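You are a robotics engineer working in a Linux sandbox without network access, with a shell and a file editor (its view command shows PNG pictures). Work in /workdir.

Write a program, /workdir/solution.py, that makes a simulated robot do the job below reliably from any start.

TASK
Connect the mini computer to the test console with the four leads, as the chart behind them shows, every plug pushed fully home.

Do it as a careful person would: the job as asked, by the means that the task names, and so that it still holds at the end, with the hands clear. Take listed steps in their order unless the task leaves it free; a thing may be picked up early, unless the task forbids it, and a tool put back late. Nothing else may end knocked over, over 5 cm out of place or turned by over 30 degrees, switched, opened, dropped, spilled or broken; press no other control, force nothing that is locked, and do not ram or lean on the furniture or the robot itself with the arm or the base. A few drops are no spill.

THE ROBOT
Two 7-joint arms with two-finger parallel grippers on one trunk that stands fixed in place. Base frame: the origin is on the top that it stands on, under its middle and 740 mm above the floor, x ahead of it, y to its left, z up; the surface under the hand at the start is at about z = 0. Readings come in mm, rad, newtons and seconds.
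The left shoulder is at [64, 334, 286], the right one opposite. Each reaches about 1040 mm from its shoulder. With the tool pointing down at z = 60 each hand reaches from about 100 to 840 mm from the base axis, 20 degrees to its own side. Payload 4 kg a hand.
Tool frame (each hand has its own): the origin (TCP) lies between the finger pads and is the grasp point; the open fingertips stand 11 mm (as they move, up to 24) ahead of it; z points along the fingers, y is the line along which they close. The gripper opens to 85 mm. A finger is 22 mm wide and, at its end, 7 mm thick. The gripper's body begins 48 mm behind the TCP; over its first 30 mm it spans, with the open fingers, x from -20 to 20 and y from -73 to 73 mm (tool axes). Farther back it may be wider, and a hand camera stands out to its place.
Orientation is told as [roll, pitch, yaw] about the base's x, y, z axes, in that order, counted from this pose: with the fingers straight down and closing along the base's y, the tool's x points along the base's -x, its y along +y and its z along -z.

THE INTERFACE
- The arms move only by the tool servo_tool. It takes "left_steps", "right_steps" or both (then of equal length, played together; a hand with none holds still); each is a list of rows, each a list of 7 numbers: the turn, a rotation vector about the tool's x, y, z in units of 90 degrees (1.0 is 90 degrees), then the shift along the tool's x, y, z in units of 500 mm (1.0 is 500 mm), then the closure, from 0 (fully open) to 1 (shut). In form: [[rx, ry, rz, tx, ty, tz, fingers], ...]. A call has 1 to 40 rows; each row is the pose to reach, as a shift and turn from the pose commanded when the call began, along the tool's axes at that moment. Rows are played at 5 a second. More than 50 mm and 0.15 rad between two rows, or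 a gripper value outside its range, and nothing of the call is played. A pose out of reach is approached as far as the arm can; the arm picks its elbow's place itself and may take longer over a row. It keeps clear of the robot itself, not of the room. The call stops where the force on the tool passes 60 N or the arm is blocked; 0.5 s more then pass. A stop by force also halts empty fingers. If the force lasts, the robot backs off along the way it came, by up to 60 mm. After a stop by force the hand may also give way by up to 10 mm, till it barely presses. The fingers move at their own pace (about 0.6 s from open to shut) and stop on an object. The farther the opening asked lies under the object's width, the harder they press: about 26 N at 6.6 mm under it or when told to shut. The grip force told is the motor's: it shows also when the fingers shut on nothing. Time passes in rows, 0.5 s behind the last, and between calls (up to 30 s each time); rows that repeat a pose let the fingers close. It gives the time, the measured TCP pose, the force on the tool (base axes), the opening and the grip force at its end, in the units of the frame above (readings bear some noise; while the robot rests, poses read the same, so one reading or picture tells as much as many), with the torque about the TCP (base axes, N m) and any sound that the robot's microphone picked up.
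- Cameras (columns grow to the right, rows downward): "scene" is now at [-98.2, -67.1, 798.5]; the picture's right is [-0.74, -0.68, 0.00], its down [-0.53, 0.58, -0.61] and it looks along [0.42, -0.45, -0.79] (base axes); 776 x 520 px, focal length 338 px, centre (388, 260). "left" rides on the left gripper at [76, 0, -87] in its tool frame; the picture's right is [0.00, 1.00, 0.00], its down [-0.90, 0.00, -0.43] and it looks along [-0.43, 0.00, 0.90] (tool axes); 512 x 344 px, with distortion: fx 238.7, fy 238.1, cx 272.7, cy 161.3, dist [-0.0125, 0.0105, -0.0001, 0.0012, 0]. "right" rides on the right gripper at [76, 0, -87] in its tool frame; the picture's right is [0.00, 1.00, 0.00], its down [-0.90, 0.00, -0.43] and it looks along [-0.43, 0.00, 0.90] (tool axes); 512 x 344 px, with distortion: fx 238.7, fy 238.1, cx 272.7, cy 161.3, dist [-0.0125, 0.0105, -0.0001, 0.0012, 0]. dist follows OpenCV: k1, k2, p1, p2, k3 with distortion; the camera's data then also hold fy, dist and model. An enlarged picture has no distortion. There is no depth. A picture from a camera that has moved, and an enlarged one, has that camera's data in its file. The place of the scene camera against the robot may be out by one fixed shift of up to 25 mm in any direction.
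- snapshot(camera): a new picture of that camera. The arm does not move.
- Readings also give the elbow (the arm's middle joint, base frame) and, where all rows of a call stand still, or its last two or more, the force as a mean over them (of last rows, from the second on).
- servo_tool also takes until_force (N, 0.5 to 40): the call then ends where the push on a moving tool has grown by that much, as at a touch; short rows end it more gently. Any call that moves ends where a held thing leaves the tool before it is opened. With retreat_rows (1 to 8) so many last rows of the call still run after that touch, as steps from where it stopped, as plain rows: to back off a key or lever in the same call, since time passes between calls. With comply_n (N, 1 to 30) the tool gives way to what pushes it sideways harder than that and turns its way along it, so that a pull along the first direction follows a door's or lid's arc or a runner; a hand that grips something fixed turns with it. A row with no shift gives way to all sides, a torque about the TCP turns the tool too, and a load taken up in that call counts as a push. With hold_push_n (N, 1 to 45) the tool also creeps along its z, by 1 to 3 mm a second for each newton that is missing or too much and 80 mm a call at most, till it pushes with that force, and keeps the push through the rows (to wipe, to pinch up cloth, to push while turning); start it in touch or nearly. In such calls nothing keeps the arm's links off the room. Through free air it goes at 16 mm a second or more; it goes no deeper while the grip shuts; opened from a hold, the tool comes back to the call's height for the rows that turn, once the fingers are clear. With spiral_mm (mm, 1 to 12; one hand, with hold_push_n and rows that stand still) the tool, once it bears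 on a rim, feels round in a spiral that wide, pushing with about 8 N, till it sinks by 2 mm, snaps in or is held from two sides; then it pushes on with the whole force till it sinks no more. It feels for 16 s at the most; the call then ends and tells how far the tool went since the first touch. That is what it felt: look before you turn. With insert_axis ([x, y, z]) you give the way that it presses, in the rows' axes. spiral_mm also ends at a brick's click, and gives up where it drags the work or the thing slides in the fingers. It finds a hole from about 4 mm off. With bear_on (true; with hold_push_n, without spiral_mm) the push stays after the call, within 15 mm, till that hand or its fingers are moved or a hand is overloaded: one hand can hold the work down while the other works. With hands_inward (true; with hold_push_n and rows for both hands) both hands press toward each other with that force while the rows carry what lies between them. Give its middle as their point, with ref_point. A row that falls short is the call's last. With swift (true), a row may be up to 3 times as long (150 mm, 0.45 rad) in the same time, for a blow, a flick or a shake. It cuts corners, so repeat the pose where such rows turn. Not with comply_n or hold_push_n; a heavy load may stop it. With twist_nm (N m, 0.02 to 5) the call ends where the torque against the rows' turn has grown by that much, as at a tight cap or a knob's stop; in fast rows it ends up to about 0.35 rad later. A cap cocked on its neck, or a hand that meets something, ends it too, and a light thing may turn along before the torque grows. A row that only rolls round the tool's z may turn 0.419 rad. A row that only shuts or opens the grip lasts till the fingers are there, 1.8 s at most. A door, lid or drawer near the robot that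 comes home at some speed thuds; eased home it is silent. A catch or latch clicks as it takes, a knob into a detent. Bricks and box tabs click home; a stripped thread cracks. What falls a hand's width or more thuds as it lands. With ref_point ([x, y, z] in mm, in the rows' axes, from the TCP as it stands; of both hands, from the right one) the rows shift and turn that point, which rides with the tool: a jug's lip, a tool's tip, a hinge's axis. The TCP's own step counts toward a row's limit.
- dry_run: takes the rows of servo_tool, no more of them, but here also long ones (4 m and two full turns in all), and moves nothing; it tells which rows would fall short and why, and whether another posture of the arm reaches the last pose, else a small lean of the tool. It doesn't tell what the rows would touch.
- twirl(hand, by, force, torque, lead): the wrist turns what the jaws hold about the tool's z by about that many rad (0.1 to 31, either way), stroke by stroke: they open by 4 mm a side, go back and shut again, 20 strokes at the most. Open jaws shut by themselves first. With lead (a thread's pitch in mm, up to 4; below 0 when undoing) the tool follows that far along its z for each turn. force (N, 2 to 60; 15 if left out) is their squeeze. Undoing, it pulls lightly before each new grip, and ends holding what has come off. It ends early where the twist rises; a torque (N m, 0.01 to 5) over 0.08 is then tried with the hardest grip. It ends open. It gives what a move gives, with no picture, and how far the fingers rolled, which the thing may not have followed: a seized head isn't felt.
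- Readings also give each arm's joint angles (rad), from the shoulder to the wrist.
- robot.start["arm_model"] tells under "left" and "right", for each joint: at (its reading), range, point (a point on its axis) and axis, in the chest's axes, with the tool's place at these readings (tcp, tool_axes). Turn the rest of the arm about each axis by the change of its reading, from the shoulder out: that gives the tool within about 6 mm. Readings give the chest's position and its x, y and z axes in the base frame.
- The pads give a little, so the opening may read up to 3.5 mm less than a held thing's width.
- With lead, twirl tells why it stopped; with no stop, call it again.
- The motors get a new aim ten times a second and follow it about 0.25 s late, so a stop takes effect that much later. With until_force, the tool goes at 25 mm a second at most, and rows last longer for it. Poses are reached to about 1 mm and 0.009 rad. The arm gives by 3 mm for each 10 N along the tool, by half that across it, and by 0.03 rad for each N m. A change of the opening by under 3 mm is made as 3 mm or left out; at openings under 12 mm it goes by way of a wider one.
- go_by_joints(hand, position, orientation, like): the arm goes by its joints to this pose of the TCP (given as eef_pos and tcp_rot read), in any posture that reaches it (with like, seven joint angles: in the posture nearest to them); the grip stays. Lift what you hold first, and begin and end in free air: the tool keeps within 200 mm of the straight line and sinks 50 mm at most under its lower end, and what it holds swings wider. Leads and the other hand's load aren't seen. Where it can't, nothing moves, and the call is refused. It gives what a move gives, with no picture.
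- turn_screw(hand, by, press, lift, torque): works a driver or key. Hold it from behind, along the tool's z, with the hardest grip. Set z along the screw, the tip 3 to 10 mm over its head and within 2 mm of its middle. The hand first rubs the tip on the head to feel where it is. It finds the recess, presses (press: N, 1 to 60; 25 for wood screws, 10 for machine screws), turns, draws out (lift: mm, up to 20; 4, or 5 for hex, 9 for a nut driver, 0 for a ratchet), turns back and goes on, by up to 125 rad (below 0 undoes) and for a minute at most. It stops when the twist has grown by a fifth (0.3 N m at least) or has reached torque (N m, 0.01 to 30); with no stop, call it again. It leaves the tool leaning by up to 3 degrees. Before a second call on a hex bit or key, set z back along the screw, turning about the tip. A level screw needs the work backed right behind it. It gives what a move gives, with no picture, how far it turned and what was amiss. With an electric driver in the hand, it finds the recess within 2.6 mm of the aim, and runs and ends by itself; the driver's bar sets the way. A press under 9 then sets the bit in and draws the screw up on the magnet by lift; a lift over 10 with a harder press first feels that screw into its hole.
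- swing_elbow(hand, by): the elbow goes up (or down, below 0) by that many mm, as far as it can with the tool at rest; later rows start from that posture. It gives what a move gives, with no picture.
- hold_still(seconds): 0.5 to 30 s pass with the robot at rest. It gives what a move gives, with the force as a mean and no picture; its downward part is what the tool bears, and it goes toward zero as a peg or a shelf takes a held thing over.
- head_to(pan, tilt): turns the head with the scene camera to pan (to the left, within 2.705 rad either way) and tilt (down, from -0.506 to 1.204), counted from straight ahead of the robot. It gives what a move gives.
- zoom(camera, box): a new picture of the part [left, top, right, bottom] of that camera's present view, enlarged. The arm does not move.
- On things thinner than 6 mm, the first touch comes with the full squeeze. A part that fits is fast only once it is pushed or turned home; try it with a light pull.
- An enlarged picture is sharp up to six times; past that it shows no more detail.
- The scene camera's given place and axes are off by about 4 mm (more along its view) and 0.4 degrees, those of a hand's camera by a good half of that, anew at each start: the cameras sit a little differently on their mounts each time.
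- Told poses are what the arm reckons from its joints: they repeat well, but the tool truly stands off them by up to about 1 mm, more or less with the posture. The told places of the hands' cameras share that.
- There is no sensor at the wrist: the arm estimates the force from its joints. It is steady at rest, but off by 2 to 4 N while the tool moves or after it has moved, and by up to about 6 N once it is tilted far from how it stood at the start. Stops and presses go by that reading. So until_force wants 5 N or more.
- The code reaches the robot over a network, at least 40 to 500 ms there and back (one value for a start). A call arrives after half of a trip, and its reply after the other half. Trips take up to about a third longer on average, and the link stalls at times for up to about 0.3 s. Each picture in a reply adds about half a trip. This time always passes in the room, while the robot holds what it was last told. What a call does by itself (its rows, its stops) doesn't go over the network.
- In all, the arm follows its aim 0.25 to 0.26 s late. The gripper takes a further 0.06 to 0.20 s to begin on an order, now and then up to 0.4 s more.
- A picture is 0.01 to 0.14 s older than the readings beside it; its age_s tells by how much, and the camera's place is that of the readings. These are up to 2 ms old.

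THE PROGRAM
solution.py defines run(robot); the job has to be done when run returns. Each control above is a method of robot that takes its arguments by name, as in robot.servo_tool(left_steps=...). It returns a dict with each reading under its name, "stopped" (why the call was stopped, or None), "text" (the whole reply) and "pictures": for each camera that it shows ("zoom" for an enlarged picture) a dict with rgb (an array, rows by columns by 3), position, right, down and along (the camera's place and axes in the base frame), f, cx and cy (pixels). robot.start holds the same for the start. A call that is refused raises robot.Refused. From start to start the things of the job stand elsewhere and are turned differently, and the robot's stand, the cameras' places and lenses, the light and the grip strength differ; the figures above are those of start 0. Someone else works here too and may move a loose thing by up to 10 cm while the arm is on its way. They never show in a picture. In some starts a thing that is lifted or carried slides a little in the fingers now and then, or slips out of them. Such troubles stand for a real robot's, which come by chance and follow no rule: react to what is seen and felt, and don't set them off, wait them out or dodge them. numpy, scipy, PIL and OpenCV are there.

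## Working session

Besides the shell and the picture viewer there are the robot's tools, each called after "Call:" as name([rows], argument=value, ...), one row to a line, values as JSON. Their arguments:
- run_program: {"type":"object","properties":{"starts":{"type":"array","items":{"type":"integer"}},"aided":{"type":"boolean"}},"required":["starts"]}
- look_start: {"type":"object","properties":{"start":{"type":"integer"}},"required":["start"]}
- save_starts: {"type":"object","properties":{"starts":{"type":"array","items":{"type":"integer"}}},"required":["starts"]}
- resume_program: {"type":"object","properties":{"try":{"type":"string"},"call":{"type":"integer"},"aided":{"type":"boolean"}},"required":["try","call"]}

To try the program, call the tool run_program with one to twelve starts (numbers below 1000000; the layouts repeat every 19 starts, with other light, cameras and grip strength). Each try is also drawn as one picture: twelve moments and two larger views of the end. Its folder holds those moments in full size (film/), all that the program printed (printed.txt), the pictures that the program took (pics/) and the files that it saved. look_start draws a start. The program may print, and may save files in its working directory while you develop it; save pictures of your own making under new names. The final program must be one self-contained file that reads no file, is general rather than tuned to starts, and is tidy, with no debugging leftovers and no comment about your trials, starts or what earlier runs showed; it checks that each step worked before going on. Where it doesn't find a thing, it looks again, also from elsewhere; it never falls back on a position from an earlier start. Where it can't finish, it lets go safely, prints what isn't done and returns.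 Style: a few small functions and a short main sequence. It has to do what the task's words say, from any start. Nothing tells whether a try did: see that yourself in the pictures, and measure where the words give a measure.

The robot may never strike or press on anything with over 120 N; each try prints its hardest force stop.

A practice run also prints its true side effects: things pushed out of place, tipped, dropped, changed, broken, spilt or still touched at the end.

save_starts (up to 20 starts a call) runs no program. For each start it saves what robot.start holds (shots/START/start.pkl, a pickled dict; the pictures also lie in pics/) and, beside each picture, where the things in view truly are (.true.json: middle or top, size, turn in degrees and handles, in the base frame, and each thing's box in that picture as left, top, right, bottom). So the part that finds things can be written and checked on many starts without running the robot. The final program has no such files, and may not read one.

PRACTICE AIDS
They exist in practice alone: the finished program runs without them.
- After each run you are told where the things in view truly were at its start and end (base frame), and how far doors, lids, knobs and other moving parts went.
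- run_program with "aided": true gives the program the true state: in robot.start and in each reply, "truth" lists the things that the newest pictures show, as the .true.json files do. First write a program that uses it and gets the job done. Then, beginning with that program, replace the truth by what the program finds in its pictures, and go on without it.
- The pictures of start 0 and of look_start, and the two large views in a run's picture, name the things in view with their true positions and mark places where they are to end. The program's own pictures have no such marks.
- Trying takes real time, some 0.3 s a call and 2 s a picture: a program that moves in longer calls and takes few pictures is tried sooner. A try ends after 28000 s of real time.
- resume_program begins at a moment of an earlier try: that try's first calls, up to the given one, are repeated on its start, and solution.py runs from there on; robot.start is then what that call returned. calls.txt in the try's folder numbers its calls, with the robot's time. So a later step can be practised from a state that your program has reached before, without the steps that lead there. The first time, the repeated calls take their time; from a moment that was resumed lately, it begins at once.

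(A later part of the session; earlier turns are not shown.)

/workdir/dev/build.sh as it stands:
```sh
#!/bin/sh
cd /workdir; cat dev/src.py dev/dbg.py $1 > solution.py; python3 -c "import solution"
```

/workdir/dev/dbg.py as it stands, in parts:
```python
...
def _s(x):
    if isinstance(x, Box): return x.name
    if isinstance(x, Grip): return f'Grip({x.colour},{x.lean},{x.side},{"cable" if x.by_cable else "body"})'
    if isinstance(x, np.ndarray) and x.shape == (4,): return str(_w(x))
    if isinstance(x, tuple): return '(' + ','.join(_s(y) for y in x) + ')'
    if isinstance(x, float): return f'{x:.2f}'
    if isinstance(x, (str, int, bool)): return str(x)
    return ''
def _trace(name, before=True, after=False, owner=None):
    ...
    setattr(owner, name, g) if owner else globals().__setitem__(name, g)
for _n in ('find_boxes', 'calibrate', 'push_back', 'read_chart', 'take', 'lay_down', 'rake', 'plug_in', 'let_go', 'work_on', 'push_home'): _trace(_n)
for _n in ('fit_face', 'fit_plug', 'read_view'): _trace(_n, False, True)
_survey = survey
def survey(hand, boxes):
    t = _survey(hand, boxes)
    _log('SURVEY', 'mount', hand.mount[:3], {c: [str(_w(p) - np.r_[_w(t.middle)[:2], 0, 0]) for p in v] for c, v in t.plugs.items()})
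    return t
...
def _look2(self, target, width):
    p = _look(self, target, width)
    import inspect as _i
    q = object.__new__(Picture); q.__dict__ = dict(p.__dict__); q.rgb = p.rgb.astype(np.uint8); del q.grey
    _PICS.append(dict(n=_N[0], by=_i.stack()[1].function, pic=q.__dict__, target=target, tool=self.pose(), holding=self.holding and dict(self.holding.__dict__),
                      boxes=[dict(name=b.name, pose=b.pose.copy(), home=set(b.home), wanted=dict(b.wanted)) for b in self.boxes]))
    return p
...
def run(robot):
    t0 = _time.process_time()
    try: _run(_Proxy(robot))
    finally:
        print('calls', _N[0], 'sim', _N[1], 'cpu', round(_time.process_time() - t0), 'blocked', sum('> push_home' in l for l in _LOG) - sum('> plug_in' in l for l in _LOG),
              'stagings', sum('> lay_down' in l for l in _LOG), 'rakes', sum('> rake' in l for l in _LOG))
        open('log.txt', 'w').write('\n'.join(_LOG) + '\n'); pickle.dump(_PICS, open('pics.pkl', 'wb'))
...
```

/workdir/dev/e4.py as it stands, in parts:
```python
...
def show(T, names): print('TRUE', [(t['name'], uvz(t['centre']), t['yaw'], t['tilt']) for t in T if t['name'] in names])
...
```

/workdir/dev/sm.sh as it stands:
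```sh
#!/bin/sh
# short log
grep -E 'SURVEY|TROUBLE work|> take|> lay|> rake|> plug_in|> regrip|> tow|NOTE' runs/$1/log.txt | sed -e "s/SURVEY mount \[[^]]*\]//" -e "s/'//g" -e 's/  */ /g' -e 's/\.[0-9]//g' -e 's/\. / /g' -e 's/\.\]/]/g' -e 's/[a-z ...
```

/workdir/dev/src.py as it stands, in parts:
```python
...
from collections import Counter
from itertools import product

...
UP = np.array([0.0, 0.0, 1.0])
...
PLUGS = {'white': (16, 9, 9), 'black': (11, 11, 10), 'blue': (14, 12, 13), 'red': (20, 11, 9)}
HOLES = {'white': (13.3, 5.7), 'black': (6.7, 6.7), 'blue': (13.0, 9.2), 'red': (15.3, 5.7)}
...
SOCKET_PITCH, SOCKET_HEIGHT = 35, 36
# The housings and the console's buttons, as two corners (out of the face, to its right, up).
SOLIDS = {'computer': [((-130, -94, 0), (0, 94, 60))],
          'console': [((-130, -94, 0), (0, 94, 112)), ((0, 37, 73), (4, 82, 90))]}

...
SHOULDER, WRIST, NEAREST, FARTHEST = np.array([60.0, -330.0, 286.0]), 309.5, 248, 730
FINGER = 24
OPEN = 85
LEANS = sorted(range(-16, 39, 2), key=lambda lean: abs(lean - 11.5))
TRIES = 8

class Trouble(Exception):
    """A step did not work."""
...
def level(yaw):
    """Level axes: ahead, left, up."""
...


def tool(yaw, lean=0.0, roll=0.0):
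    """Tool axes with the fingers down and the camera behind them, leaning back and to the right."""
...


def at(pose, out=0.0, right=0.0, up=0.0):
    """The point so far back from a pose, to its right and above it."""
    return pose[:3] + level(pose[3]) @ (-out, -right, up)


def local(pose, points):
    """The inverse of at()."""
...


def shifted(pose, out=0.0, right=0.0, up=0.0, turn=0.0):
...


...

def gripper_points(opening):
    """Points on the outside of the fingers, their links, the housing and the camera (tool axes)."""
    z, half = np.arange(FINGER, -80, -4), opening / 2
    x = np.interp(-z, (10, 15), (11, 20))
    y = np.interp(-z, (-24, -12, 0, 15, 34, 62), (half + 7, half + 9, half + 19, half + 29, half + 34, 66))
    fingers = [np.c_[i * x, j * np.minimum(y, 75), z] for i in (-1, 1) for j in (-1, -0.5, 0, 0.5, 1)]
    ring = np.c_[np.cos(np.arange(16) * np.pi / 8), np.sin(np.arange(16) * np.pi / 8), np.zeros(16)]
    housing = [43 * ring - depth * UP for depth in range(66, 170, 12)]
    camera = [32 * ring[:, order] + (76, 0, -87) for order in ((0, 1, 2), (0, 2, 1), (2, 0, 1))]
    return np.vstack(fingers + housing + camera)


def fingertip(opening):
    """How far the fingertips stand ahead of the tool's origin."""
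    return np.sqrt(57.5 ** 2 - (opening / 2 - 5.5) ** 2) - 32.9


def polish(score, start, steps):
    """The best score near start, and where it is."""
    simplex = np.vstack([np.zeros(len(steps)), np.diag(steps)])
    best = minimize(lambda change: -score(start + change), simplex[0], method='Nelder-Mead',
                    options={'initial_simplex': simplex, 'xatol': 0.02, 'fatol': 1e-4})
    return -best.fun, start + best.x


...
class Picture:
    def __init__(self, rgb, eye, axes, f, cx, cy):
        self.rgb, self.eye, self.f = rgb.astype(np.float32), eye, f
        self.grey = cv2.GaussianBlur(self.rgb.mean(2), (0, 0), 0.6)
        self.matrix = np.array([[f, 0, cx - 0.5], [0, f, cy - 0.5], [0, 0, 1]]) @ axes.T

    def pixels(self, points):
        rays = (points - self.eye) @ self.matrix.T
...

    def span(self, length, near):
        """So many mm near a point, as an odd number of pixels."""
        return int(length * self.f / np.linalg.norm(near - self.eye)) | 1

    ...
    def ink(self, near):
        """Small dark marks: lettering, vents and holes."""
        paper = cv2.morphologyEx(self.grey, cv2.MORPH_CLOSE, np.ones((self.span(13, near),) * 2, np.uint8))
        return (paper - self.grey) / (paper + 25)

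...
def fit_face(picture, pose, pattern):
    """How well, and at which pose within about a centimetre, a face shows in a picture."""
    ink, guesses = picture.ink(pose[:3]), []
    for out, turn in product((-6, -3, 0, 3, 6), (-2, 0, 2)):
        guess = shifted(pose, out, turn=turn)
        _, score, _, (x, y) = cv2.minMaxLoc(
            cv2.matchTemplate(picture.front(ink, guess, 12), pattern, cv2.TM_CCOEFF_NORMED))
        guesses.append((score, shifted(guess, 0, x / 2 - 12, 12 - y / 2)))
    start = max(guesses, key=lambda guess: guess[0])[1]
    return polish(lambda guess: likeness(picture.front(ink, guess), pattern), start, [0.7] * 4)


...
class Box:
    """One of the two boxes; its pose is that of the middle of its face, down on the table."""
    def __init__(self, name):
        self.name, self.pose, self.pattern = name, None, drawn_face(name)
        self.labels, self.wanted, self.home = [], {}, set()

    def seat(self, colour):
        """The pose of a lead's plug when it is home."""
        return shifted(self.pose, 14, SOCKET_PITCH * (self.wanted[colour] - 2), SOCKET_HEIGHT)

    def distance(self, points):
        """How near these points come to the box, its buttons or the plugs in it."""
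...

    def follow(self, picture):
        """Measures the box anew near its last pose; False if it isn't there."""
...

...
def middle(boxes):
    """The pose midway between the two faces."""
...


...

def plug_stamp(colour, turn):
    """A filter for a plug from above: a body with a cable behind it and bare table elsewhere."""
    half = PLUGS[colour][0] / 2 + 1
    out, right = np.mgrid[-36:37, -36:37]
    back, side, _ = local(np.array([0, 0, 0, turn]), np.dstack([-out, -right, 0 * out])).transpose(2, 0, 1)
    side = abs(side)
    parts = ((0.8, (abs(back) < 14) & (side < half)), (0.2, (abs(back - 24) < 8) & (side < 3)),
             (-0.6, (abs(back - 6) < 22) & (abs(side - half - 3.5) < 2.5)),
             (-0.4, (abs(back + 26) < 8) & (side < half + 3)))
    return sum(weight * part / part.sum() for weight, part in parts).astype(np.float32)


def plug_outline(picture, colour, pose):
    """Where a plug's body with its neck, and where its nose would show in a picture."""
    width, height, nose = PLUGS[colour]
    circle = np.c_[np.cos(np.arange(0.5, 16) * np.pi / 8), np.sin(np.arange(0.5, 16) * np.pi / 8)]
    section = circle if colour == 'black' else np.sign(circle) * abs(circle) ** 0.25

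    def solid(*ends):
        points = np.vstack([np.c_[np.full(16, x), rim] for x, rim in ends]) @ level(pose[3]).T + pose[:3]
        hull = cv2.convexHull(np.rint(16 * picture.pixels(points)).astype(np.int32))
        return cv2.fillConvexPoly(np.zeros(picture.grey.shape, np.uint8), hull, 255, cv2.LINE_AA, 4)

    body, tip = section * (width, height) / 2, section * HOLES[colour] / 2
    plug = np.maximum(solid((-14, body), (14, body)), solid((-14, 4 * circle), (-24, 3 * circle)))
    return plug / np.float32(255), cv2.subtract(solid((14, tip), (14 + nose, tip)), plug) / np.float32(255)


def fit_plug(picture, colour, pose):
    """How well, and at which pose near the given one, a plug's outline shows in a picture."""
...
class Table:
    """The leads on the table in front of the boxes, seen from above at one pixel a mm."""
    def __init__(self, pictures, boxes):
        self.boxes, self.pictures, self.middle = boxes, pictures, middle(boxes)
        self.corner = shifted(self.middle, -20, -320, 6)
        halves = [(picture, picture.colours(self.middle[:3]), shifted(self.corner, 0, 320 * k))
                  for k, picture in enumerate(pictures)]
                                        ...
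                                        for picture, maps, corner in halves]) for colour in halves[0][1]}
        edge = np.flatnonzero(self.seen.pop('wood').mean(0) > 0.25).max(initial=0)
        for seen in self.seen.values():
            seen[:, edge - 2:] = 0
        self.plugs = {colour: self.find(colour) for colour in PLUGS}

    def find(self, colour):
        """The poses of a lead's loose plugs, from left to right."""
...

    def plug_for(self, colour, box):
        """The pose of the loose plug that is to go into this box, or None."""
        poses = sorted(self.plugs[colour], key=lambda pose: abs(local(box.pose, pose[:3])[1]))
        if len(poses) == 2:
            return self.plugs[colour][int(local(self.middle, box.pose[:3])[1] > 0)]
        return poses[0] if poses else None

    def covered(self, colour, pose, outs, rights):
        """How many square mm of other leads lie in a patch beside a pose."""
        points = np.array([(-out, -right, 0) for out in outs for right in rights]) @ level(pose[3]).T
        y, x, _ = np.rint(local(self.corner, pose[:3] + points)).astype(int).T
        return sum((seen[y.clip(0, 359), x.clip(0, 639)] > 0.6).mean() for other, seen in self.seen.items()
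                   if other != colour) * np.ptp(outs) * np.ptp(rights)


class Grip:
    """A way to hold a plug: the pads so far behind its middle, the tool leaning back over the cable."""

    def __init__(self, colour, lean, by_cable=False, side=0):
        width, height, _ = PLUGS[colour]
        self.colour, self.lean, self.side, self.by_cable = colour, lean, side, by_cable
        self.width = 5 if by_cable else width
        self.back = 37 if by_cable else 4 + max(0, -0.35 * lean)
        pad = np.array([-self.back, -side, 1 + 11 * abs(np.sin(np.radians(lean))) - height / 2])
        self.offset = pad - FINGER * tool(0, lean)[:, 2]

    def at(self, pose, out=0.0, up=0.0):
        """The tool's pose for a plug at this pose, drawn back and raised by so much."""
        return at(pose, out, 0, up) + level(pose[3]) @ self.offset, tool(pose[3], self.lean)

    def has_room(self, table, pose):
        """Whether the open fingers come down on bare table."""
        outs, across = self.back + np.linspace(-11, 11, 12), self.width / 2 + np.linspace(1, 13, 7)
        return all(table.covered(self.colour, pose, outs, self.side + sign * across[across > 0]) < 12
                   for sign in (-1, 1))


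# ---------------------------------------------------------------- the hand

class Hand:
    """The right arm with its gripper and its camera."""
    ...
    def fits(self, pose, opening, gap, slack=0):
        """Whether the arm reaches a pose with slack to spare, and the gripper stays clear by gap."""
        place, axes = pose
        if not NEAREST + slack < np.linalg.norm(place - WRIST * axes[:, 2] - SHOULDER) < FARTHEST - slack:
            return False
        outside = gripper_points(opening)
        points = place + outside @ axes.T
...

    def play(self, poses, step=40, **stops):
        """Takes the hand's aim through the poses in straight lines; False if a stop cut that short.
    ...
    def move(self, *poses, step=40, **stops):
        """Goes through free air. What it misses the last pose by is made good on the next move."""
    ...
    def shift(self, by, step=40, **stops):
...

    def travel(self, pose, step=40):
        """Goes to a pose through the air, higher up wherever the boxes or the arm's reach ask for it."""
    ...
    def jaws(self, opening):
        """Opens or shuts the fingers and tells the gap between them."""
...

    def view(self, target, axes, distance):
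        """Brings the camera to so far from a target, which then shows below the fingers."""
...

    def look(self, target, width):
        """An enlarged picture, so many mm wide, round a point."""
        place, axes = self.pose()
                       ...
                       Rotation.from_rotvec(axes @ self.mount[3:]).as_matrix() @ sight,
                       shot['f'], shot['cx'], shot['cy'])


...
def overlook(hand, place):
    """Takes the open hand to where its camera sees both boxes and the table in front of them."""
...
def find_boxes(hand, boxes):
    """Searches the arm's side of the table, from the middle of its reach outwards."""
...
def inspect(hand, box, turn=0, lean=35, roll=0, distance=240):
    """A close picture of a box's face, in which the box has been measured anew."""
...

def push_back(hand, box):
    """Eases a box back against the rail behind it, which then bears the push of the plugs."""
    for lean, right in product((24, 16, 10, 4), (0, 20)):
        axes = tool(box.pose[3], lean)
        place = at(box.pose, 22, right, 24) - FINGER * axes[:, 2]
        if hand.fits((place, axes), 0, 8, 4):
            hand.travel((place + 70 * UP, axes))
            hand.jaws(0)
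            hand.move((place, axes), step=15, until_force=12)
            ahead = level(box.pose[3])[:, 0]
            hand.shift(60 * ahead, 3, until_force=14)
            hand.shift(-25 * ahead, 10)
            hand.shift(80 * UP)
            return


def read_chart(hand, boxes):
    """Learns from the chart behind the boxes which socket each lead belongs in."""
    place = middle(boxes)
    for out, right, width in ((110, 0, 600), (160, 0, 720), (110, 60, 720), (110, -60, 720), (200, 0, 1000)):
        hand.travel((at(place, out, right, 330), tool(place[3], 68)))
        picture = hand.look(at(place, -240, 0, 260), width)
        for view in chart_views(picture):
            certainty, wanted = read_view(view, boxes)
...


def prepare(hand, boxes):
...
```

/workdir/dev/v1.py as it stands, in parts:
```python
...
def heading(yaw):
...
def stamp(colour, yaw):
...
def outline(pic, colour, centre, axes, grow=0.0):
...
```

View /tmp/a.png

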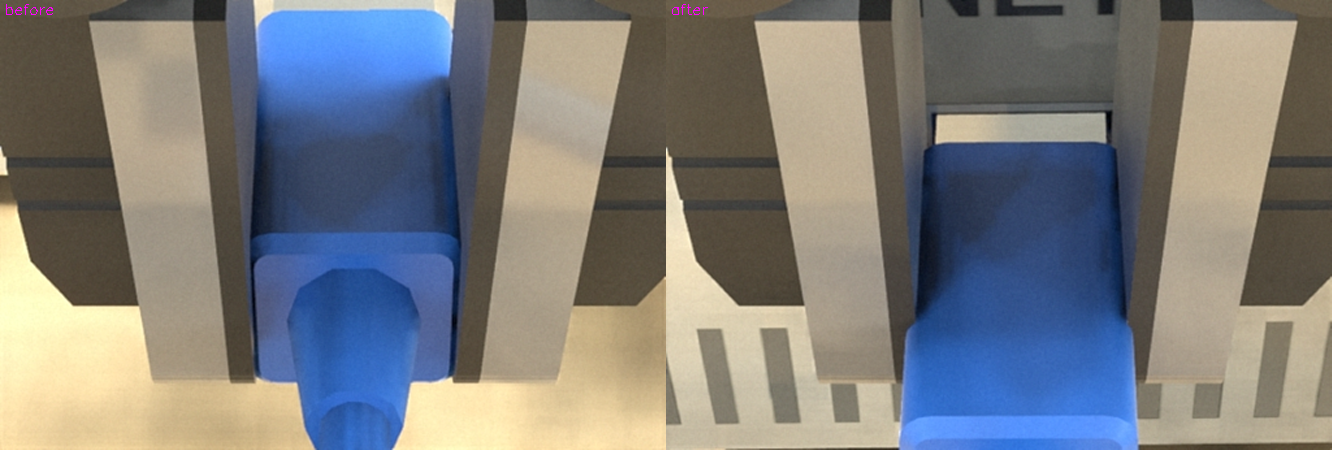

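```bash
cd /workdir && cp dev/src.py dev/src_v1.py && cat > dev/held.py <<'E'
import sys, pickle, glob, time
sys.path.insert(0, '/workdir/dev')
from src_v1 import *
np.set_printoptions(precision=1, suppress=True, linewidth=200)

def rim(colour, x, size, first, last):
    angle = np.radians(np.linspace(first, last, (last - first) // 10 + 1))
    ring, power = np.c_[np.cos(angle), np.sin(angle)], 2 if size[0] == size[1] else 8
    ring /= np.linalg.norm(ring, power, axis=1, keepdims=True)
    return np.c_[np.full(len(ring), x), ring * size / 2]

def plug_edges(colour):
    width, height, nose = PLUGS[colour]
    body, neck, tip = np.array([width, height]), np.full(2, 0.7 * height), np.array(HOLES[colour]) - 0.8
    low = 0 if colour == 'black' else -50
    rims = [rim(colour, *a) for a in ((14 + nose, tip, 20, 160), (14, 0.95 * body, 20, 160), (-12.6, body, 20, 160), (-14, 0.95 * body, low, 180 - low),
            (-14, neck, 0, 180), (-24, np.full(2, 6.2), 0, 180))]
    lines = [np.linspace(a * side, b * side, n) for side in (np.array([1, 1, 1]), np.array([1, -1, 1])) for a, b, n in
             (((12, width / 2, 0 if colour == 'black' else height / 2 - 1.2), (-12, width / 2, 0 if colour == 'black' else height / 2 - 1.2), 9),
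              ((-14, neck[0] / 2, 0), (-24, 3.1, 0), 6))]
    return np.hstack([(c[:-1], c[1:]) for c in rims + lines])

def fit_held(picture, colour, tool_pose, offset, lean, show=None):
    place, axes = tool_pose
    edges = plug_edges(colour)
    smooth = cv2.GaussianBlur(np.log(picture.rgb + 12), (0, 0), picture.f / 700)
    slopes = [cv2.Sobel(smooth, -1, *d) * picture.f / 800 for d in ((1, 0), (0, 1))]
    frame = axes @ tool(0, lean).T
    centre = place - frame @ offset
    sight = frame.T @ (centre - picture.eye) * (1, 0, 1); sight /= np.linalg.norm(sight)
    across = np.cross(sight, (0, 1, 0))
    def ends(changes):
        changes = np.atleast_2d(changes)
        turns = Rotation.from_euler('y', -changes[:, 2:3], degrees=True).as_matrix()
        moved = np.einsum('nij,ekj->enki', turns, edges) + (changes[:, [0, 1, 3]] @ np.array([across, sight, (0, 1, 0)]))[:, None]
        return picture.pixels(centre + moved @ frame.T).astype(np.float32)
    def score(changes):
        a, b = ends(changes)
        run = (b - a) / np.linalg.norm(b - a, axis=2, keepdims=True)
        dx, dy = (cv2.remap(s, (a + b) / 2, None, cv2.INTER_LINEAR) for s in slopes)
        step = np.linalg.norm(dx * run[..., 1:] - dy * run[..., :1], axis=2)
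        along = np.linalg.norm(dx * run[..., :1] + dy * run[..., 1:], axis=2)
        return ((step - along).clip(0) / (step + 0.6)).mean(1) - 2e-4 * np.atleast_2d(changes)[:, 1] ** 2
    grid = np.array(list(product(np.arange(-9, 9.1, 0.4), (-4, 0, 4), np.arange(-20, 21, 2), (-0.5, 0, 0.5))))
    s = score(grid)
    best, change = max((polish(lambda c: score(c)[0], grid[k], [0.3, 2, 1.5, 0.3]) for k in np.argsort(-s)[:4]), key=lambda r: r[0])
    if show is not None:
        a, b = ends(change); m = ((a + b) / 2)[0]
        c = picture.pixels(centre).astype(int); k = 1800 / picture.f
        M = np.array([[-k, 0, 130 + k * c[0]], [0, -k, 400 * 0.55 + k * c[1]]])
        im = cv2.warpAffine(np.uint8(255 * (picture.rgb[..., ::-1] / 255) ** 0.6), M, (260, 480), flags=cv2.INTER_CUBIC)
        for x, y in m @ M[:, :2].T + M[:, 2]: cv2.circle(im, (int(x), int(y)), 1, (0, 255, 0), -1)
        show.append(im)
    return best, change

def load(p):
    q = object.__new__(Picture); q.__dict__ = dict(p['pic']); q.rgb = q.rgb.astype(np.float32); q.grey = cv2.GaussianBlur(q.rgb.mean(2), (0, 0), 0.6)
    return q
if __name__ == '__main__':
    res = {}
    for f in sorted(glob.glob('/workdir/runs/0[01][09]_*/pics.pkl')):
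        for p in pickle.load(open(f, 'rb')):
            if p['by'] == 'plug_in':
                h = p['holding']; show = []
                s, c = fit_held(load(p), h['colour'], p['tool'], h['offset'], h['lean'], show)
                res.setdefault(h['colour'], []).append((f[23:25], p['n'], h['lean'], s, c, show[0]))
    for colour, R in res.items():
        print(colour, ' | '.join(f'{r[0]}:{r[1]} L{r[2]} {r[3]:.2f} {r[4][:3]}' for r in R))
    cv2.imwrite('/tmp/a.png', np.hstack([R[k][5] for R in res.values() for k in (0, 5)][:6]))
E
time python3 dev/held.py
```

```text
white 41:77 L12 0.31 [-0.1 -0.8 -3.4] | 41:112 L12 0.32 [ 0.8  0.3 -1.3] | 38:77 L12 0.30 [ 0.8 -3.3 -3.3] | 38:126 L6 0.33 [1.  3.2 0.6] | 38:232 L10 0.34 [ 1.8  1.3 -1.9] | 40:114 L12 0.31 [1.3 2.6 1.6] | 40:145 L12 0.29 [-0.2  3.2  0.6] | 42:83 L12 0.29 [ 0.3  0.6 -0. ] | 42:114 L12 0.32 [-0.2 -0.3 -0.2] | 45:84 L12 0.27 [0.2 4.5 2.6] | 45:115 L14 0.28 [1.3 5.4 1.8] | 50:70 L12 0.34 [0.7 4.7 2.4] | 50:101 L12 0.33 [0.9 3.6 1.3] | 55:84 L12 0.31 [ 0.7  0.3 -2.5] | 55:115 L12 0.34 [0.7 4.3 3.6]
black 41:169 L12 0.38 [0.2 0.3 0.9] | 41:228 L-2 0.45 [ 0.3 -0.  -0.4] | 38:263 L12 0.40 [0.  0.1 1.5] | 38:722 L-10 0.37 [0.5 4.  3.3] | 38:812 L-8 0.40 [ 0.9  1.6 -0.1] | 40:70 L12 0.36 [0.9 1.  1.4] | 40:193 L6 0.41 [0.5 2.3 3.3] | 42:144 L12 0.37 [ 0.4 -0.6  0.5] | 45:144 L12 0.35 [1.  5.1 1.8] | 45:417 L-12 0.35 [ 0.9  0.9 -1.4] | 45:482 L-12 0.33 [ 0.8  4.  -5.1] | 50:143 L12 0.39 [0.7 0.8 2.1] | 55:145 L12 0.37 [1.3 0.7 1.6] | 55:193 L6 0.45 [ 1.  -0.2  2. ]
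blue 41:262 L12 0.43 [ 3.   5.6 16.9] | 41:298 L14 0.41 [0.8 6.8 1.4] | 38:379 L12 0.38 [0.7 3.5 4. ] | 38:479 L12 0.42 [ 2.   3.5 -3.8] | 38:586 L12 0.40 [1.4 4.4 0.5] | 38:618 L22 0.38 [0.2 4.5 0.3] | 40:223 L12 0.43 [-0.   4.2  4.9] | 40:256 L12 0.45 [1.2 5.8 1.6] | 42:226 L12 0.44 [0.1 2.7 0.4] | 42:258 L16 0.39 [0.2 1.6 0.5] | 45:246 L12 0.37 [0.5 4.6 0.5] | 45:278 L18 0.38 [1.4 6.1 1.5] | 50:231 L12 0.44 [0.4 3.4 1.3] | 50:263 L14 0.47 [0.2 1.4 0.5] | 55:223 L12 0.43 [ 5.5  4.2 20.2] | 55:267 L12 0.41 [0.9 3.8 3.3]
red 41:337 L12 0.40 [-0.1  4.   2.1] | 41:415 L4 0.42 [0.8 4.8 0.8] | 38:650 L12 0.38 [-0.3  0.7 -0.5] | 40:288 L12 0.38 [2.2 3.9 6.3] | 40:319 L12 0.40 [1.6 2.9 4.7] | 42:289 L12 0.40 [-0.6  2.1 -0.2] | 45:309 L12 0.37 [0.2 2.9 1.3] | 50:294 L12 0.44 [0.7 3.6 1.9] | 50:343 L-6 0.44 [-0.1  2.8  1.4] | 55:299 L12 0.41 [ 5.1  1.9 18.6] | 55:330 L12 0.45 [0.8 2.8 2. ]
real	0m24.837s
user	0m20.921s
sys	0m3.618s
```

View /tmp/a.png

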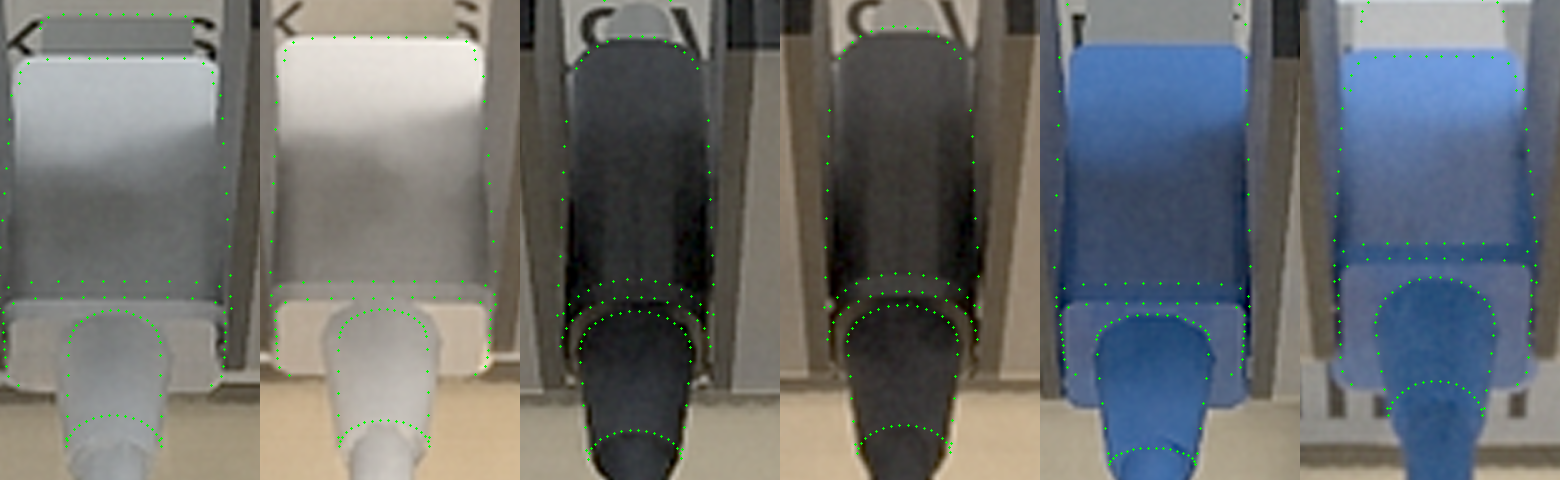

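```bash
cd /workdir && python3 - <<'E'
s = open('dev/src_v1.py').read()
def rep(a, b, n=1):
    global s
    assert s.count(a) == n, (s.count(a), a)
    s = s.replace(a, b)
def cut(a, b, new):
    global s
    i = s.index(a); j = s.index(b, i) if b else len(s)
    s = s[:i] + new + s[j:]

rep("""# The housings and the console's buttons, as two corners (out of the face, to its right, up).""",
    """# The housings and the space round the console's buttons, as two corners (out of the face, right, up).""")
rep("((0, 37, 73), (4, 82, 90))", "((0, 37, 73), (10, 82, 90))")
rep("""LEANS = sorted(range(-16, 39, 2), key=lambda lean: abs(lean - 11.5))
TRIES = 8""", """LEANS = sorted(range(-20, 39, 2), key=lambda lean: abs(lean - 14.5))
LEAD = 350
TRIES = 9""")
cut("def gripper_points", "def fingertip", '''def finger_points(opening):
    """Points on the outside of the fingers and their links (tool axes)."""
    z = np.arange(FINGER, -80, -4)
    x = np.interp(-z, (10, 15), (11, 20))
    y = opening / 2 + np.interp(-z, (-24, -19, -13, 0, 15, 34, 62), (7.5, 13, 15, 19, 29, 34, 66 - opening / 2))
    return np.vstack([np.c_[i * x, j * np.minimum(y, 75), z] for i in (-1, 1) for j in (-1, -0.5, 0, 0.5, 1)])


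def gripper_points(opening):
    """Points on the outside of the fingers, the housing and the camera (tool axes)."""
    ring = np.c_[np.cos(np.arange(16) * np.pi / 8), np.sin(np.arange(16) * np.pi / 8), np.zeros(16)]
    housing = [43 * ring - depth * UP for depth in range(66, 170, 12)]
    camera = [32 * ring[:, order] + (76, 0, -87) for order in ((0, 1, 2), (0, 2, 1), (2, 0, 1))]
    return np.vstack([finger_points(opening)] + housing + camera)


''')
cut("def fingertip", "def polish", "")
rep('''def at(pose, out''', '''def heading(way):
    return np.degrees(np.arctan2(way[1], way[0]))


def wrap(angle):
    return (angle + 180) % 360 - 180


def at(pose, out''')

# pictures: the fingers hide a part
rep('''    def __init__(self, rgb, eye, axes, f, cx, cy):
''', '''    def __init__(self, rgb, eye, axes, f, cx, cy, fingers):
''')
rep('''[0, 0, 1]]) @ axes.T
''', '''[0, 0, 1]]) @ axes.T
        self.hidden = cv2.dilate(self.outline(fingers), np.ones((9, 9), np.uint8)) > 0
''')
rep('''    def span(self, length, near):''', '''    def outline(self, points):
        """The filled outline of a convex body."""
        hull = cv2.convexHull(np.rint(16 * self.pixels(points)).astype(np.int32))
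        return cv2.fillConvexPoly(np.zeros(self.grey.shape, np.uint8), hull, 255, cv2.LINE_AA, 4)

    def span(self, length, near):''')
rep("return (paper - self.grey) / (paper + 25)", "return (paper - self.grey) / (paper + 25) * ~self.hidden")
rep('''        points = np.vstack([np.c_[np.full(16, x), rim] for x, rim in ends]) @ level(pose[3]).T + pose[:3]
        hull = cv2.convexHull(np.rint(16 * picture.pixels(points)).astype(np.int32))
        return cv2.fillConvexPoly(np.zeros(picture.grey.shape, np.uint8), hull, 255, cv2.LINE_AA, 4)
''', '''        return picture.outline(np.vstack([rim(*end) for end in ends]) @ level(pose[3]).T + pose[:3])
''')
rep('''    circle = np.c_[np.cos(np.arange(0.5, 16) * np.pi / 8), np.sin(np.arange(0.5, 16) * np.pi / 8)]
    section = circle if colour == 'black' else np.sign(circle) * abs(circle) ** 0.25
''', '')
rep('''    body, tip = section * (width, height) / 2, section * HOLES[colour] / 2
    plug = np.maximum(solid((-14, body), (14, body)), solid((-14, 4 * circle), (-24, 3 * circle)))
    return plug / np.float32(255), cv2.subtract(solid((14, tip), (14 + nose, tip)), plug) / np.float32(255)
''', '''    plug = np.maximum(solid((-14, width, height), (14, width, height)), solid((-14, 8, 8), (-24, 6, 6)))
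    tip = cv2.subtract(solid((14, *HOLES[colour]), (14 + nose, *HOLES[colour])), plug)
    return plug / np.float32(255), tip / np.float32(255)
''')
rep('''def plug_outline(''', '''def rim(x, width, height, first=0, last=360):
    """Points round a plug at some place along it: a circle, or else a rounded rectangle."""
    angles = np.radians(np.arange(first, last + 1, 10))
    ring = np.c_[np.cos(angles), np.sin(angles)]
    ring /= np.linalg.norm(ring, 2 if width == height else 10, axis=1, keepdims=True)
    return np.c_[np.full(len(ring), x), ring * (width, height) / 2]


def plug_outline(''')
rep('''        guesses.append((score, shifted(guess, 0, x / 2 - 12, 12 - y / 2)))''',
    '''        guesses.append((score, shifted(guess, 0, x / 2 - 12, 12 - y / 2)))''')
rep('''        self.labels, self.wanted, self.home = [], {}, set()''', '''        self.labels, self.wanted, self.home, self.backed = [], {}, set(), None''')
rep("SOCKET_PITCH * (self.wanted[colour] - 2), SOCKET_HEIGHT)", "SOCKET_PITCH * (self.wanted[colour] - 2), SOCKET_HEIGHT - self.pose[2])")

cut("def plug_stamp", "def rim(", '''def stamp(turn, *patches):
    """A filter for the view from above, made of weighted patches on both sides of an axis."""
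    out, right = np.mgrid[-36:37, -36:37]
    back, side, _ = local(np.array([0, 0, 0, turn]), np.dstack([-out, -right, 0 * out])).transpose(2, 0, 1)
    parts = [(weight, (first < back) & (back < last) & (inner <= abs(side)) & (abs(side) < outer))
             for weight, first, last, inner, outer in patches]
    return sum(weight * part / part.sum() for weight, part in parts).astype(np.float32)


def plug_stamp(colour, turn):
    """A body with a cable behind it and bare table elsewhere."""
    half = PLUGS[colour][0] / 2 + 1
    return stamp(turn, (0.8, -14, 14, 0, half), (0.2, 16, 32, 0, 3),
                 (-0.6, -16, 28, half + 1, half + 6), (-0.4, -34, -18, 0, half + 3))


''')

cut("    def plug_for(self", "# ---------------------------------------------------------------- the hand", '''    def plug_for(self, colour, box):
        """The pose of the loose plug that is to go into this box, or None."""
        poses, side = self.plugs[colour], self.side(box)
        if len(poses) == 1 and not any(colour in other.home for other in self.boxes):
            poses = [pose for pose in poses if side * local(self.middle, pose[:3])[1] > 0]
        return poses[-1 if side > 0 else 0] if poses else None

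    def side(self, box):
        return np.sign(local(self.middle, box.pose[:3])[1])

    def other_end(self, colour, box):
        """Where the end of a lead is that belongs in the other box."""
        other = next(other for other in self.boxes if other is not box)
        pose = None if colour in other.home else self.plug_for(colour, other)
        return (other.seat(colour) if pose is None else pose)[:3]

    def cable(self, colour):
        """Poses along the bare stretches of a lead's cable, well within the table."""
        turns = np.arange(-90, 90, 12)
        scores = np.stack([cv2.filter2D(self.seen[colour], -1, stamp(turn, (1, -14, 14, 0, 2), (-1.5, -14, 14, 5, 10)))
                           for turn in turns])
        best = scores.max(0)
        ridge = (best > 0.5) & (best == cv2.dilate(best, np.ones((5, 5), np.uint8))) & self.inside
        return [shifted(self.corner, y, x, -3.5, turns[scores[:, y, x].argmax()]) for y, x in np.argwhere(ridge)]

    def covered(self, colour, pose, outs, rights):
        """How many square mm of other leads lie in a patch beside a pose."""
        points = np.array([(-out, -right, 0) for out in outs for right in rights]) @ level(pose[3]).T
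        y, x, _ = np.rint(local(self.corner, pose[:3] + points)).astype(int).T
        return sum(taken[y.clip(0, 359), x.clip(0, 639)].mean() for other, taken in self.taken.items()
                   if other != colour) * np.ptp(outs) * np.ptp(rights)

    def footprint(self, colour):
        """Where a lead is in the way of the fingertips. The fingers are thicker at a plug's height."""
        taken, half = np.uint8(self.seen[colour] > 0.6), PLUGS[colour][0] / 2 + 5
        for pose in self.plugs[colour]:
            corners = [at(pose, *corner) for corner in ((-24, -half), (-24, half), (16, half), (16, -half))]
            cv2.fillConvexPoly(taken, np.int32(local(self.corner, np.array(corners))[:, 1::-1]), 1)
        return taken


class Grip:
    """A way to hold a plug: the pads a little behind its middle, the tool leaning back over the cable.

    The open fingers leave the gaps on its left and right.
    """

    def __init__(self, colour, lean, gaps=(5, 5), by_cable=False):
        width, height = (5, 5) if by_cable else PLUGS[colour][:2]
        self.colour, self.lean, self.gaps, self.width = colour, lean, gaps, width
        self.opening, self.back = width + sum(gaps), 4 + max(0, -0.35 * lean)
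        tip = np.array([-self.back, (gaps[0] - gaps[1]) / 2, 1 + 11 * abs(np.sin(np.radians(lean))) - height / 2])
        self.offset = tip - FINGER * tool(0, lean)[:, 2]

    def at(self, pose, out=0.0, up=0.0):
        """The tool's pose for a plug at this pose, drawn back and raised by so much."""
        return at(pose, out, 0, up) + level(pose[3]) @ self.offset, tool(pose[3], self.lean)

    def crowd(self, table, pose):
        """How many square mm of other leads the open fingers would come down on or take in."""
        outs = self.back + np.linspace(-11, 11, 12)
        return sum(table.covered(self.colour, pose, outs, sign * (self.width / 2 + np.linspace(1, gap + 9, 7)))
                   for sign, gap in zip((-1, 1), self.gaps))


''')
rep('''        edge = np.flatnonzero(self.seen.pop('wood').mean(0) > 0.25).max(initial=0)
        for seen in self.seen.values():
            seen[:, edge - 2:] = 0
        self.plugs = {colour: self.find(colour) for colour in PLUGS}
''', '''        wood = self.seen.pop('wood')
        right, front = (np.flatnonzero(wood.mean(axis) > 0.25).max(initial=60) for axis in (0, 1))
        self.inside = np.zeros(wood.shape, bool)
        self.inside[60:front - 35, :right - 25] = True
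        for seen in self.seen.values():
            seen[:, right - 2:] = 0
        self.plugs = {colour: self.find(colour) for colour in PLUGS}
        self.taken = {colour: self.footprint(colour) for colour in PLUGS}
''')

rep('''        if not NEAREST + slack < np.linalg.norm(place - WRIST * axes[:, 2] - SHOULDER) < FARTHEST - slack:
            return False
''', '''        reach = np.linalg.norm(place - WRIST * axes[:, 2] - SHOULDER)
        if not NEAREST + slack < reach < FARTHEST - slack or (heading(-axes[:, 0]) + 72) % 360 > 292:
            return False
''')
rep('''    def view(self, target, axes, distance):''', '''    def press(self, point, way):
        """Pushes a point of what it holds along a way, feeling round for a hole; True at a snap."""
        place, axes = self.aim
        self.state = self.robot.servo_tool(right_steps=[[0] * 6 + [1]] * 5, hold_push_n=26, spiral_mm=4,
                                           insert_axis=(way @ axes).tolist(), ref_point=((point - place) @ axes).tolist())
        self.aim = self.pose()
        return 'snap' in str(self.state.get('heard'))

    def view(self, target, axes, distance):''')
rep("shot['f'], shot['cx'], shot['cy'])", "shot['f'], shot['cx'], shot['cy'], place + finger_points(self.state['right_opening']) @ axes.T)")

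cut("def push_back", "def read_chart", '''def push_back(hand, box):
    """Eases a box back against the rail behind it, which then bears the push of the plugs."""
    for out, roll, lean, right in product((22, 56), (0, 22), (24, 16, 32), (0, 17, -17)):
        axes = tool(box.pose[3], lean, roll)
        place = at(box.pose, out, right, 24) - FINGER * axes[:, 2]
        if all(hand.fits((place + up * UP, axes), 0, 4, 4) for up in (0, 20, 45, 70)):
            hand.travel((place + 70 * UP, axes))
            hand.jaws(0)
            hand.move((place, axes), step=15, until_force=12)
            ahead = level(box.pose[3])[:, 0]
            hand.shift((out + 90) * ahead, 3, until_force=13)
            hand.shift(-out * ahead, 10)
            hand.shift(80 * UP)
            return


''')
rep('''    read_chart(hand, boxes)
    for box in boxes:
        inspect(hand, box)
        push_back(hand, box)
        hand.jaws(OPEN)
    find_boxes(hand, boxes)
''', '''    read_chart(hand, boxes)
''')
cut("def survey", None, '''def locate(hand, boxes):
    overlook(hand, middle(boxes))
    if not all(box.follow(hand.look(at(box.pose, up=30), 300)) for box in boxes):
        find_boxes(hand, boxes)


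def survey(hand, boxes):
    """Looks over the boxes, sees to it that they stand at the rail, and maps the leads."""
    locate(hand, boxes)
    for box in boxes:
        if box.backed is None or np.linalg.norm(box.pose[:2] - box.backed) > 8:
            push_back(hand, box)
            locate(hand, boxes)
            box.backed = box.pose[:2]
    return Table([hand.look(at(middle(boxes), 150, right), 480) for right in (-130, 130)], boxes)


# ---------------------------------------------------------------- handling the plugs

def can_insert(hand, grip, box):
    seat = box.seat(grip.colour)
    return (hand.fits(grip.at(seat), grip.width + 4, 1)
            and hand.fits(grip.at(seat, PLUGS[grip.colour][2] + 8), grip.width, 1, 2))


def leans_for(hand, colour, box):
    """The leans at which the hand can push this plug home, those with room to spare first."""
    leans = [lean for lean in LEANS if can_insert(hand, Grip(colour, lean), box)]
    return sorted(leans, key=lambda lean: -sum(abs(other - lean) <= 4 for other in leans))


def choose_grip(hand, table, colour, pose, leans, by_cable=False):
    """The grip that reaches a plug clear of the boxes, with the least of the other leads in its way."""
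    grips = []
    for gaps in ((5, 5), (2.5, 5), (5, 2.5), (2.5, 2.5)):
        choices = (Grip(colour, lean, gaps, by_cable) for lean in leans + LEANS)
        grips += islice((grip for grip in choices if hand.fits(grip.at(pose), grip.opening, 3, 6)
                         and hand.fits(grip.at(pose, up=30), grip.opening, 3)), 1)
    return min(grips, key=lambda grip: grip.crowd(table, pose) // 8, default=None)


def check_hold(hand):
    """Makes sure that the plug is in the fingers, and measures how it sits there."""
    if abs(hand.state['right_opening'] - hand.holding.width) > 2.2:
        hand.holding = None
        raise Trouble('the lead is not in the fingers')
    if hand.holding.width > 5:
        measure_hold(hand)


def measure_hold(hand):
    place, axes = hand.pose()
    hand.look(place + axes @ (-5, 0, 19), 72)


def grasp(hand, grip, pose):
    """Goes down over a plug or a cable till the fingertips touch, shuts the fingers and lifts it."""
    hand.play([grip.at(pose, up=-3.5)], 4, until_force=12)
    above = hand.pose()[0][2] - grip.at(pose, up=-1.3)[0][2]
    if above > 7:
        raise Trouble('the fingers came down on something')
    hand.move(grip.at(pose, up=above + 0.6), step=5)
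    hand.jaws(0)
    grip.offset[1], hand.holding = 0, grip
    hand.move(grip.at(pose, up=55), step=12)
    check_hold(hand)


def take(hand, grip, pose):
    """Picks a plug up after a close look at it."""
    hand.travel(grip.at(pose, up=65))
    hand.jaws(grip.opening)
    score, pose = fit_plug(hand.look(pose[:3], 110), grip.colour, pose)
    if score < 0.45 or not hand.fits(grip.at(pose), grip.opening, 0):
        raise Trouble('the plug is not where it was')
    hand.move(grip.at(pose, up=14), step=15, until_force=12)
    grasp(hand, grip, pose)


def free_place(hand, table, box, grips):
    """A bare place for the held plug that all these grips reach, where its cable bends it least."""
    colour, places = grips[0].colour, []
    anchor, side = table.other_end(colour, box), table.side(box)
    for out, right, turn in product(range(70, 231, 10), range(-150, 151, 10), range(0, 91, 15)):
        place = np.r_[at(table.middle, out, right, PLUGS[colour][1] / 2), table.middle[3] - side * turn]
        chord = (place[:3] - anchor)[:2]
        slack = 1 - np.linalg.norm(chord) / LEAD
        if slack > 0.05 and side * local(table.middle, anchor + np.r_[chord, 0])[1] > side * local(table.middle, anchor)[1]:
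            strain = abs(wrap(place[3] - heading(chord) - side * 120 * np.sqrt(slack)))
            crowd = table.covered(colour, place, np.arange(-28, 41, 4), np.arange(-24, 25, 3))
            places.append((crowd + strain + 100 * slack + out / 4, place))
    for _, place in sorted(places, key=lambda place: place[0]):
        if all(hand.fits(grip.at(place), grip.width + 8, 6, 3) for grip in grips):
            return place
    raise Trouble('there is no place to lay the plug')


def lay_down(hand, place):
    """Lays down what the hand holds. The fingers stay close beside it, for the cable is springy."""
    grip = hand.holding
    hand.travel(grip.at(place, up=45), 20)
    hand.play([grip.at(place, up=-1)], 5, until_force=8)
    hand.jaws(max(12, grip.width + 5))
    hand.holding = None


def regrip(hand, table, box):
    """Takes the held plug anew on the table, at a lean that suits its socket."""
    old, leans = hand.holding, leans_for(hand, hand.holding.colour, box)
    if not leans:
        raise Trouble('the socket cannot be reached')
    grips = [Grip(old.colour, lean) for lean in np.linspace(old.lean, leans[0], 6)]
    place = free_place(hand, table, box, [old] + grips)
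    lay_down(hand, place)
    hand.play([grip.at(place, up=1.5) for grip in grips], 4, until_force=12)
    grasp(hand, grips[-1], place)


def plug_in(hand, box):
    """Takes the held plug to its socket and pushes it home; False if that needs a new grip."""
    colour, nose = hand.holding.colour, PLUGS[hand.holding.colour][2]
    if not can_insert(hand, hand.holding, box):
        return False
    hand.travel(hand.holding.at(box.seat(colour), nose + 70, 15), 20)
    check_hold(hand)
    grip = hand.holding
    hand.travel(grip.at(box.seat(colour), nose + 16, 28), 20)
    if not box.follow(hand.look(at(box.pose, up=30), 230)):
        raise Trouble(f'the {box.name} is not where it was')
    if not can_insert(hand, grip, box):
        return False
    seat = box.seat(colour)
    hand.move(grip.at(seat, nose + 12), step=8, until_force=12)
    hand.move(grip.at(seat, nose + 5), step=4, until_force=12)
    if not hand.press(at(seat, -14), level(seat[3])[:, 0]):
        hand.shift(at(seat, nose + 20) - seat[:3], 4)
        check_hold(hand)
        return False
    hand.jaws(grip.width + 4)
    hand.holding = None
    box.home.add(colour)
    hand.shift(at(seat, 2, 0, 30) - seat[:3], 8)
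    hand.shift(at(seat, 25, 0, 70) - seat[:3])
    return True


def rake(hand, pose, box):
    """Draws a plug that lies too near a face for the gripper away from it, with shut fingertips."""
    out, right, _ = local(box.pose, at(pose, 19))
    start, end = max(14, out - 30), max(out + 8, 72 if box.name == 'console' else 52)
    for aside, roll, lean in product((0, -12, 12, -24, 24), (0, 22), (26, 14, 4, 34)):
        axes = tool(box.pose[3], lean, roll)
        height = 1.5 + 11 * abs(axes[2, 0]) + 7 * abs(axes[2, 1]) - box.pose[2]
        first, last = (at(box.pose, y, right + aside, height) - FINGER * axes[:, 2] for y in (start, end))
        above = first - 90 * axes[:, 2]
        if all(hand.fits((place, axes), 0, 2, 3) for place in (above, (above + first) / 2, first, last)):
            hand.travel((above, axes))
            hand.jaws(0)
            hand.move((first - 14 * axes[:, 2], axes), step=12, until_force=12)
            hand.play([(first, axes)], 3, until_force=8)
            hand.shift(last - first, 5, until_force=15)
            hand.shift((first - last) * 3 / (end - start) + 6 * UP, 5)
            hand.shift(-80 * axes[:, 2], 15)
            return
    raise Trouble('the plug cannot be reached')


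def tow(hand, table, colour, box, attempt):
    """Brings a plug that can't be seen or gripped out into the open, by its cable."""
    anchor, side = table.other_end(colour, box), table.side(box)
    target = shifted(table.middle, (170, 210, 130)[attempt % 3], 50 * side, 2.5)
    for pose in sorted(table.cable(colour), key=lambda pose: -np.linalg.norm(pose[:3] - anchor))[:40]:
        onward = pose[3] if level(pose[3])[:, 0] @ (pose[:3] - anchor) > 0 else pose[3] + 180
        turn = wrap(table.middle[3] - 80 * side - onward)
        for yaw in (pose[3], pose[3] + 180):
            start, end = np.r_[pose[:3], yaw], np.r_[target[:3], yaw + turn]
            leans = [lean for lean in LEANS if hand.fits(Grip(colour, lean, by_cable=True).at(end), 15, 6, 3)]
            grip = choose_grip(hand, table, colour, start, leans, by_cable=True)
            if grip and grip.lean in leans and grip.crowd(table, start) < 12:
                hand.travel(grip.at(start, up=50))
                hand.jaws(grip.opening + 4)
                hand.move(grip.at(start, up=12), step=15, until_force=12)
                grasp(hand, grip, start)
                hand.travel(grip.at(start, up=110), 20)
                hand.travel(grip.at(end, up=80), 15)
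                lay_down(hand, end)
                hand.shift(70 * UP, 15)
                return
    raise Trouble('the cable cannot be reached')


def let_go(hand, table, box):
    """After a failed step: lays down whatever the hand holds and lifts the hand clear."""
    try:
        if hand.holding and abs(hand.state['right_opening'] - hand.holding.width) < 2.2:
            hand.shift(hand.aim[1][:, 0] * (10, 10, 0), 5)
            hand.shift(max(0, 90 - hand.aim[0][2]) * UP, 12)
            lay_down(hand, free_place(hand, table, box, [hand.holding]))
    except Trouble as trouble:
        print(f'Letting go in the air: {trouble}')
    hand.jaws(hand.opening or max(12, hand.state['right_opening'] + 5))
    hand.holding = None
    hand.shift(max(0, 130 - hand.aim[0][2]) * UP, 12)


def work_on(hand, table, colour, box, attempt):
    """Does the next thing for one end of a lead: plugs it in, or else moves it to a better place."""
    pose = table.plug_for(colour, box)
    if pose is None or attempt % 3 == 2:
        return tow(hand, table, colour, box, attempt // 2)
    grip = choose_grip(hand, table, colour, pose, leans_for(hand, colour, box))
    if not grip:
        near = min(table.boxes, key=lambda near: near.distance(pose[None, :3]))
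        if near.distance(pose[None, :3]) < 85:
            return rake(hand, pose, near)
        return tow(hand, table, colour, box, attempt)
    take(hand, grip, pose)
    for _ in range(4):
        if plug_in(hand, box):
            return
        regrip(hand, table, box)
    raise Trouble('the plug does not go in')


def next_end(hand, table, ends):
    """The first of the ends, or the one whose plug lies where that one would have to be raked."""
    pose = table.plug_for(*ends[0])
    if pose is not None and not choose_grip(hand, table, ends[0][0], pose, []):
        for colour, box in ends[1:]:
            other = table.plug_for(colour, box)
            if other is not None and np.linalg.norm(other[:2] - pose[:2]) < 85 and local(table.middle, other[:3])[0] < 110:
                if choose_grip(hand, table, colour, other, []):
                    return colour, box
    return ends[0]


def open_ends(boxes):
    return [(colour, box) for colour in PLUGS for box in boxes[::-1] if colour not in box.home]


def connect(hand, boxes):
    tried = Counter()
    while True:
        table = survey(hand, boxes)
        ends = sorted((end for end in open_ends(boxes) if tried[end] < TRIES), key=lambda end: tried[end] // 5)
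        if not ends:
            return
        colour, box = next_end(hand, table, ends)
        try:
            work_on(hand, table, colour, box, tried[colour, box])
        except Trouble as trouble:
            print(f'{colour} lead, {box.name}: {trouble}')
            let_go(hand, table, box)
        tried[colour, box] += 1


def run(robot):
    hand, boxes = Hand(robot), [Box('computer'), Box('console')]
    try:
        prepare(hand, boxes)
        connect(hand, boxes)
    except (Trouble, robot.Refused) as trouble:
        print(f'Stopped: {trouble}')
    for colour, box in open_ends(boxes):
        print(f'Not done: the {colour} lead is not plugged into the {box.name}.')
    if not open_ends(boxes):
        print('All four leads are plugged in.')
''')
rep("from itertools import product", "from itertools import islice, product")
open('dev/src.py', 'w').write(s)

d = open('dev/dbg.py').read()
d = d.replace("""f'Grip({x.colour},{x.lean},{x.side},{"cable" if x.by_cable else "body"})'""", """f'Grip({x.colour},{x.lean:.0f},{x.gaps[0]}/{x.gaps[1]}{",cable" if x.width == 5 else ""})'""")
d = d.replace("'push_home'): _trace(_n)", "'regrip', 'tow'): _trace(_n)\n_trace('press', False, True, Hand)")
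d = d.replace("""'blocked', sum('> push_home' in l for l in _LOG) - sum('> plug_in' in l for l in _LOG),
              'stagings', sum('> lay_down' in l for l in _LOG), 'rakes', sum('> rake' in l for l in _LOG))""",
"""*[f'{k} {sum(v in l for l in _LOG)}' for k, v in dict(blocked='< press False', regrips='> regrip', rakes='> rake', tows='> tow').items()])""")
d = d.replace("home=set(b.home), wanted=dict(b.wanted))", "home=set(b.home), wanted=dict(b.wanted), pattern=b.pattern, backed=b.backed)").replace("tool=self.pose(),", "tool=self.pose(), mount=self.mount.copy(), opening=self.state['right_opening'],")
open('dev/dbg.py', 'w').write(d)
E
dev/build.sh; sed -i 's/> plug_in|/> plug_in|< press|/' dev/sm.sh
```

```text
(no output)
```

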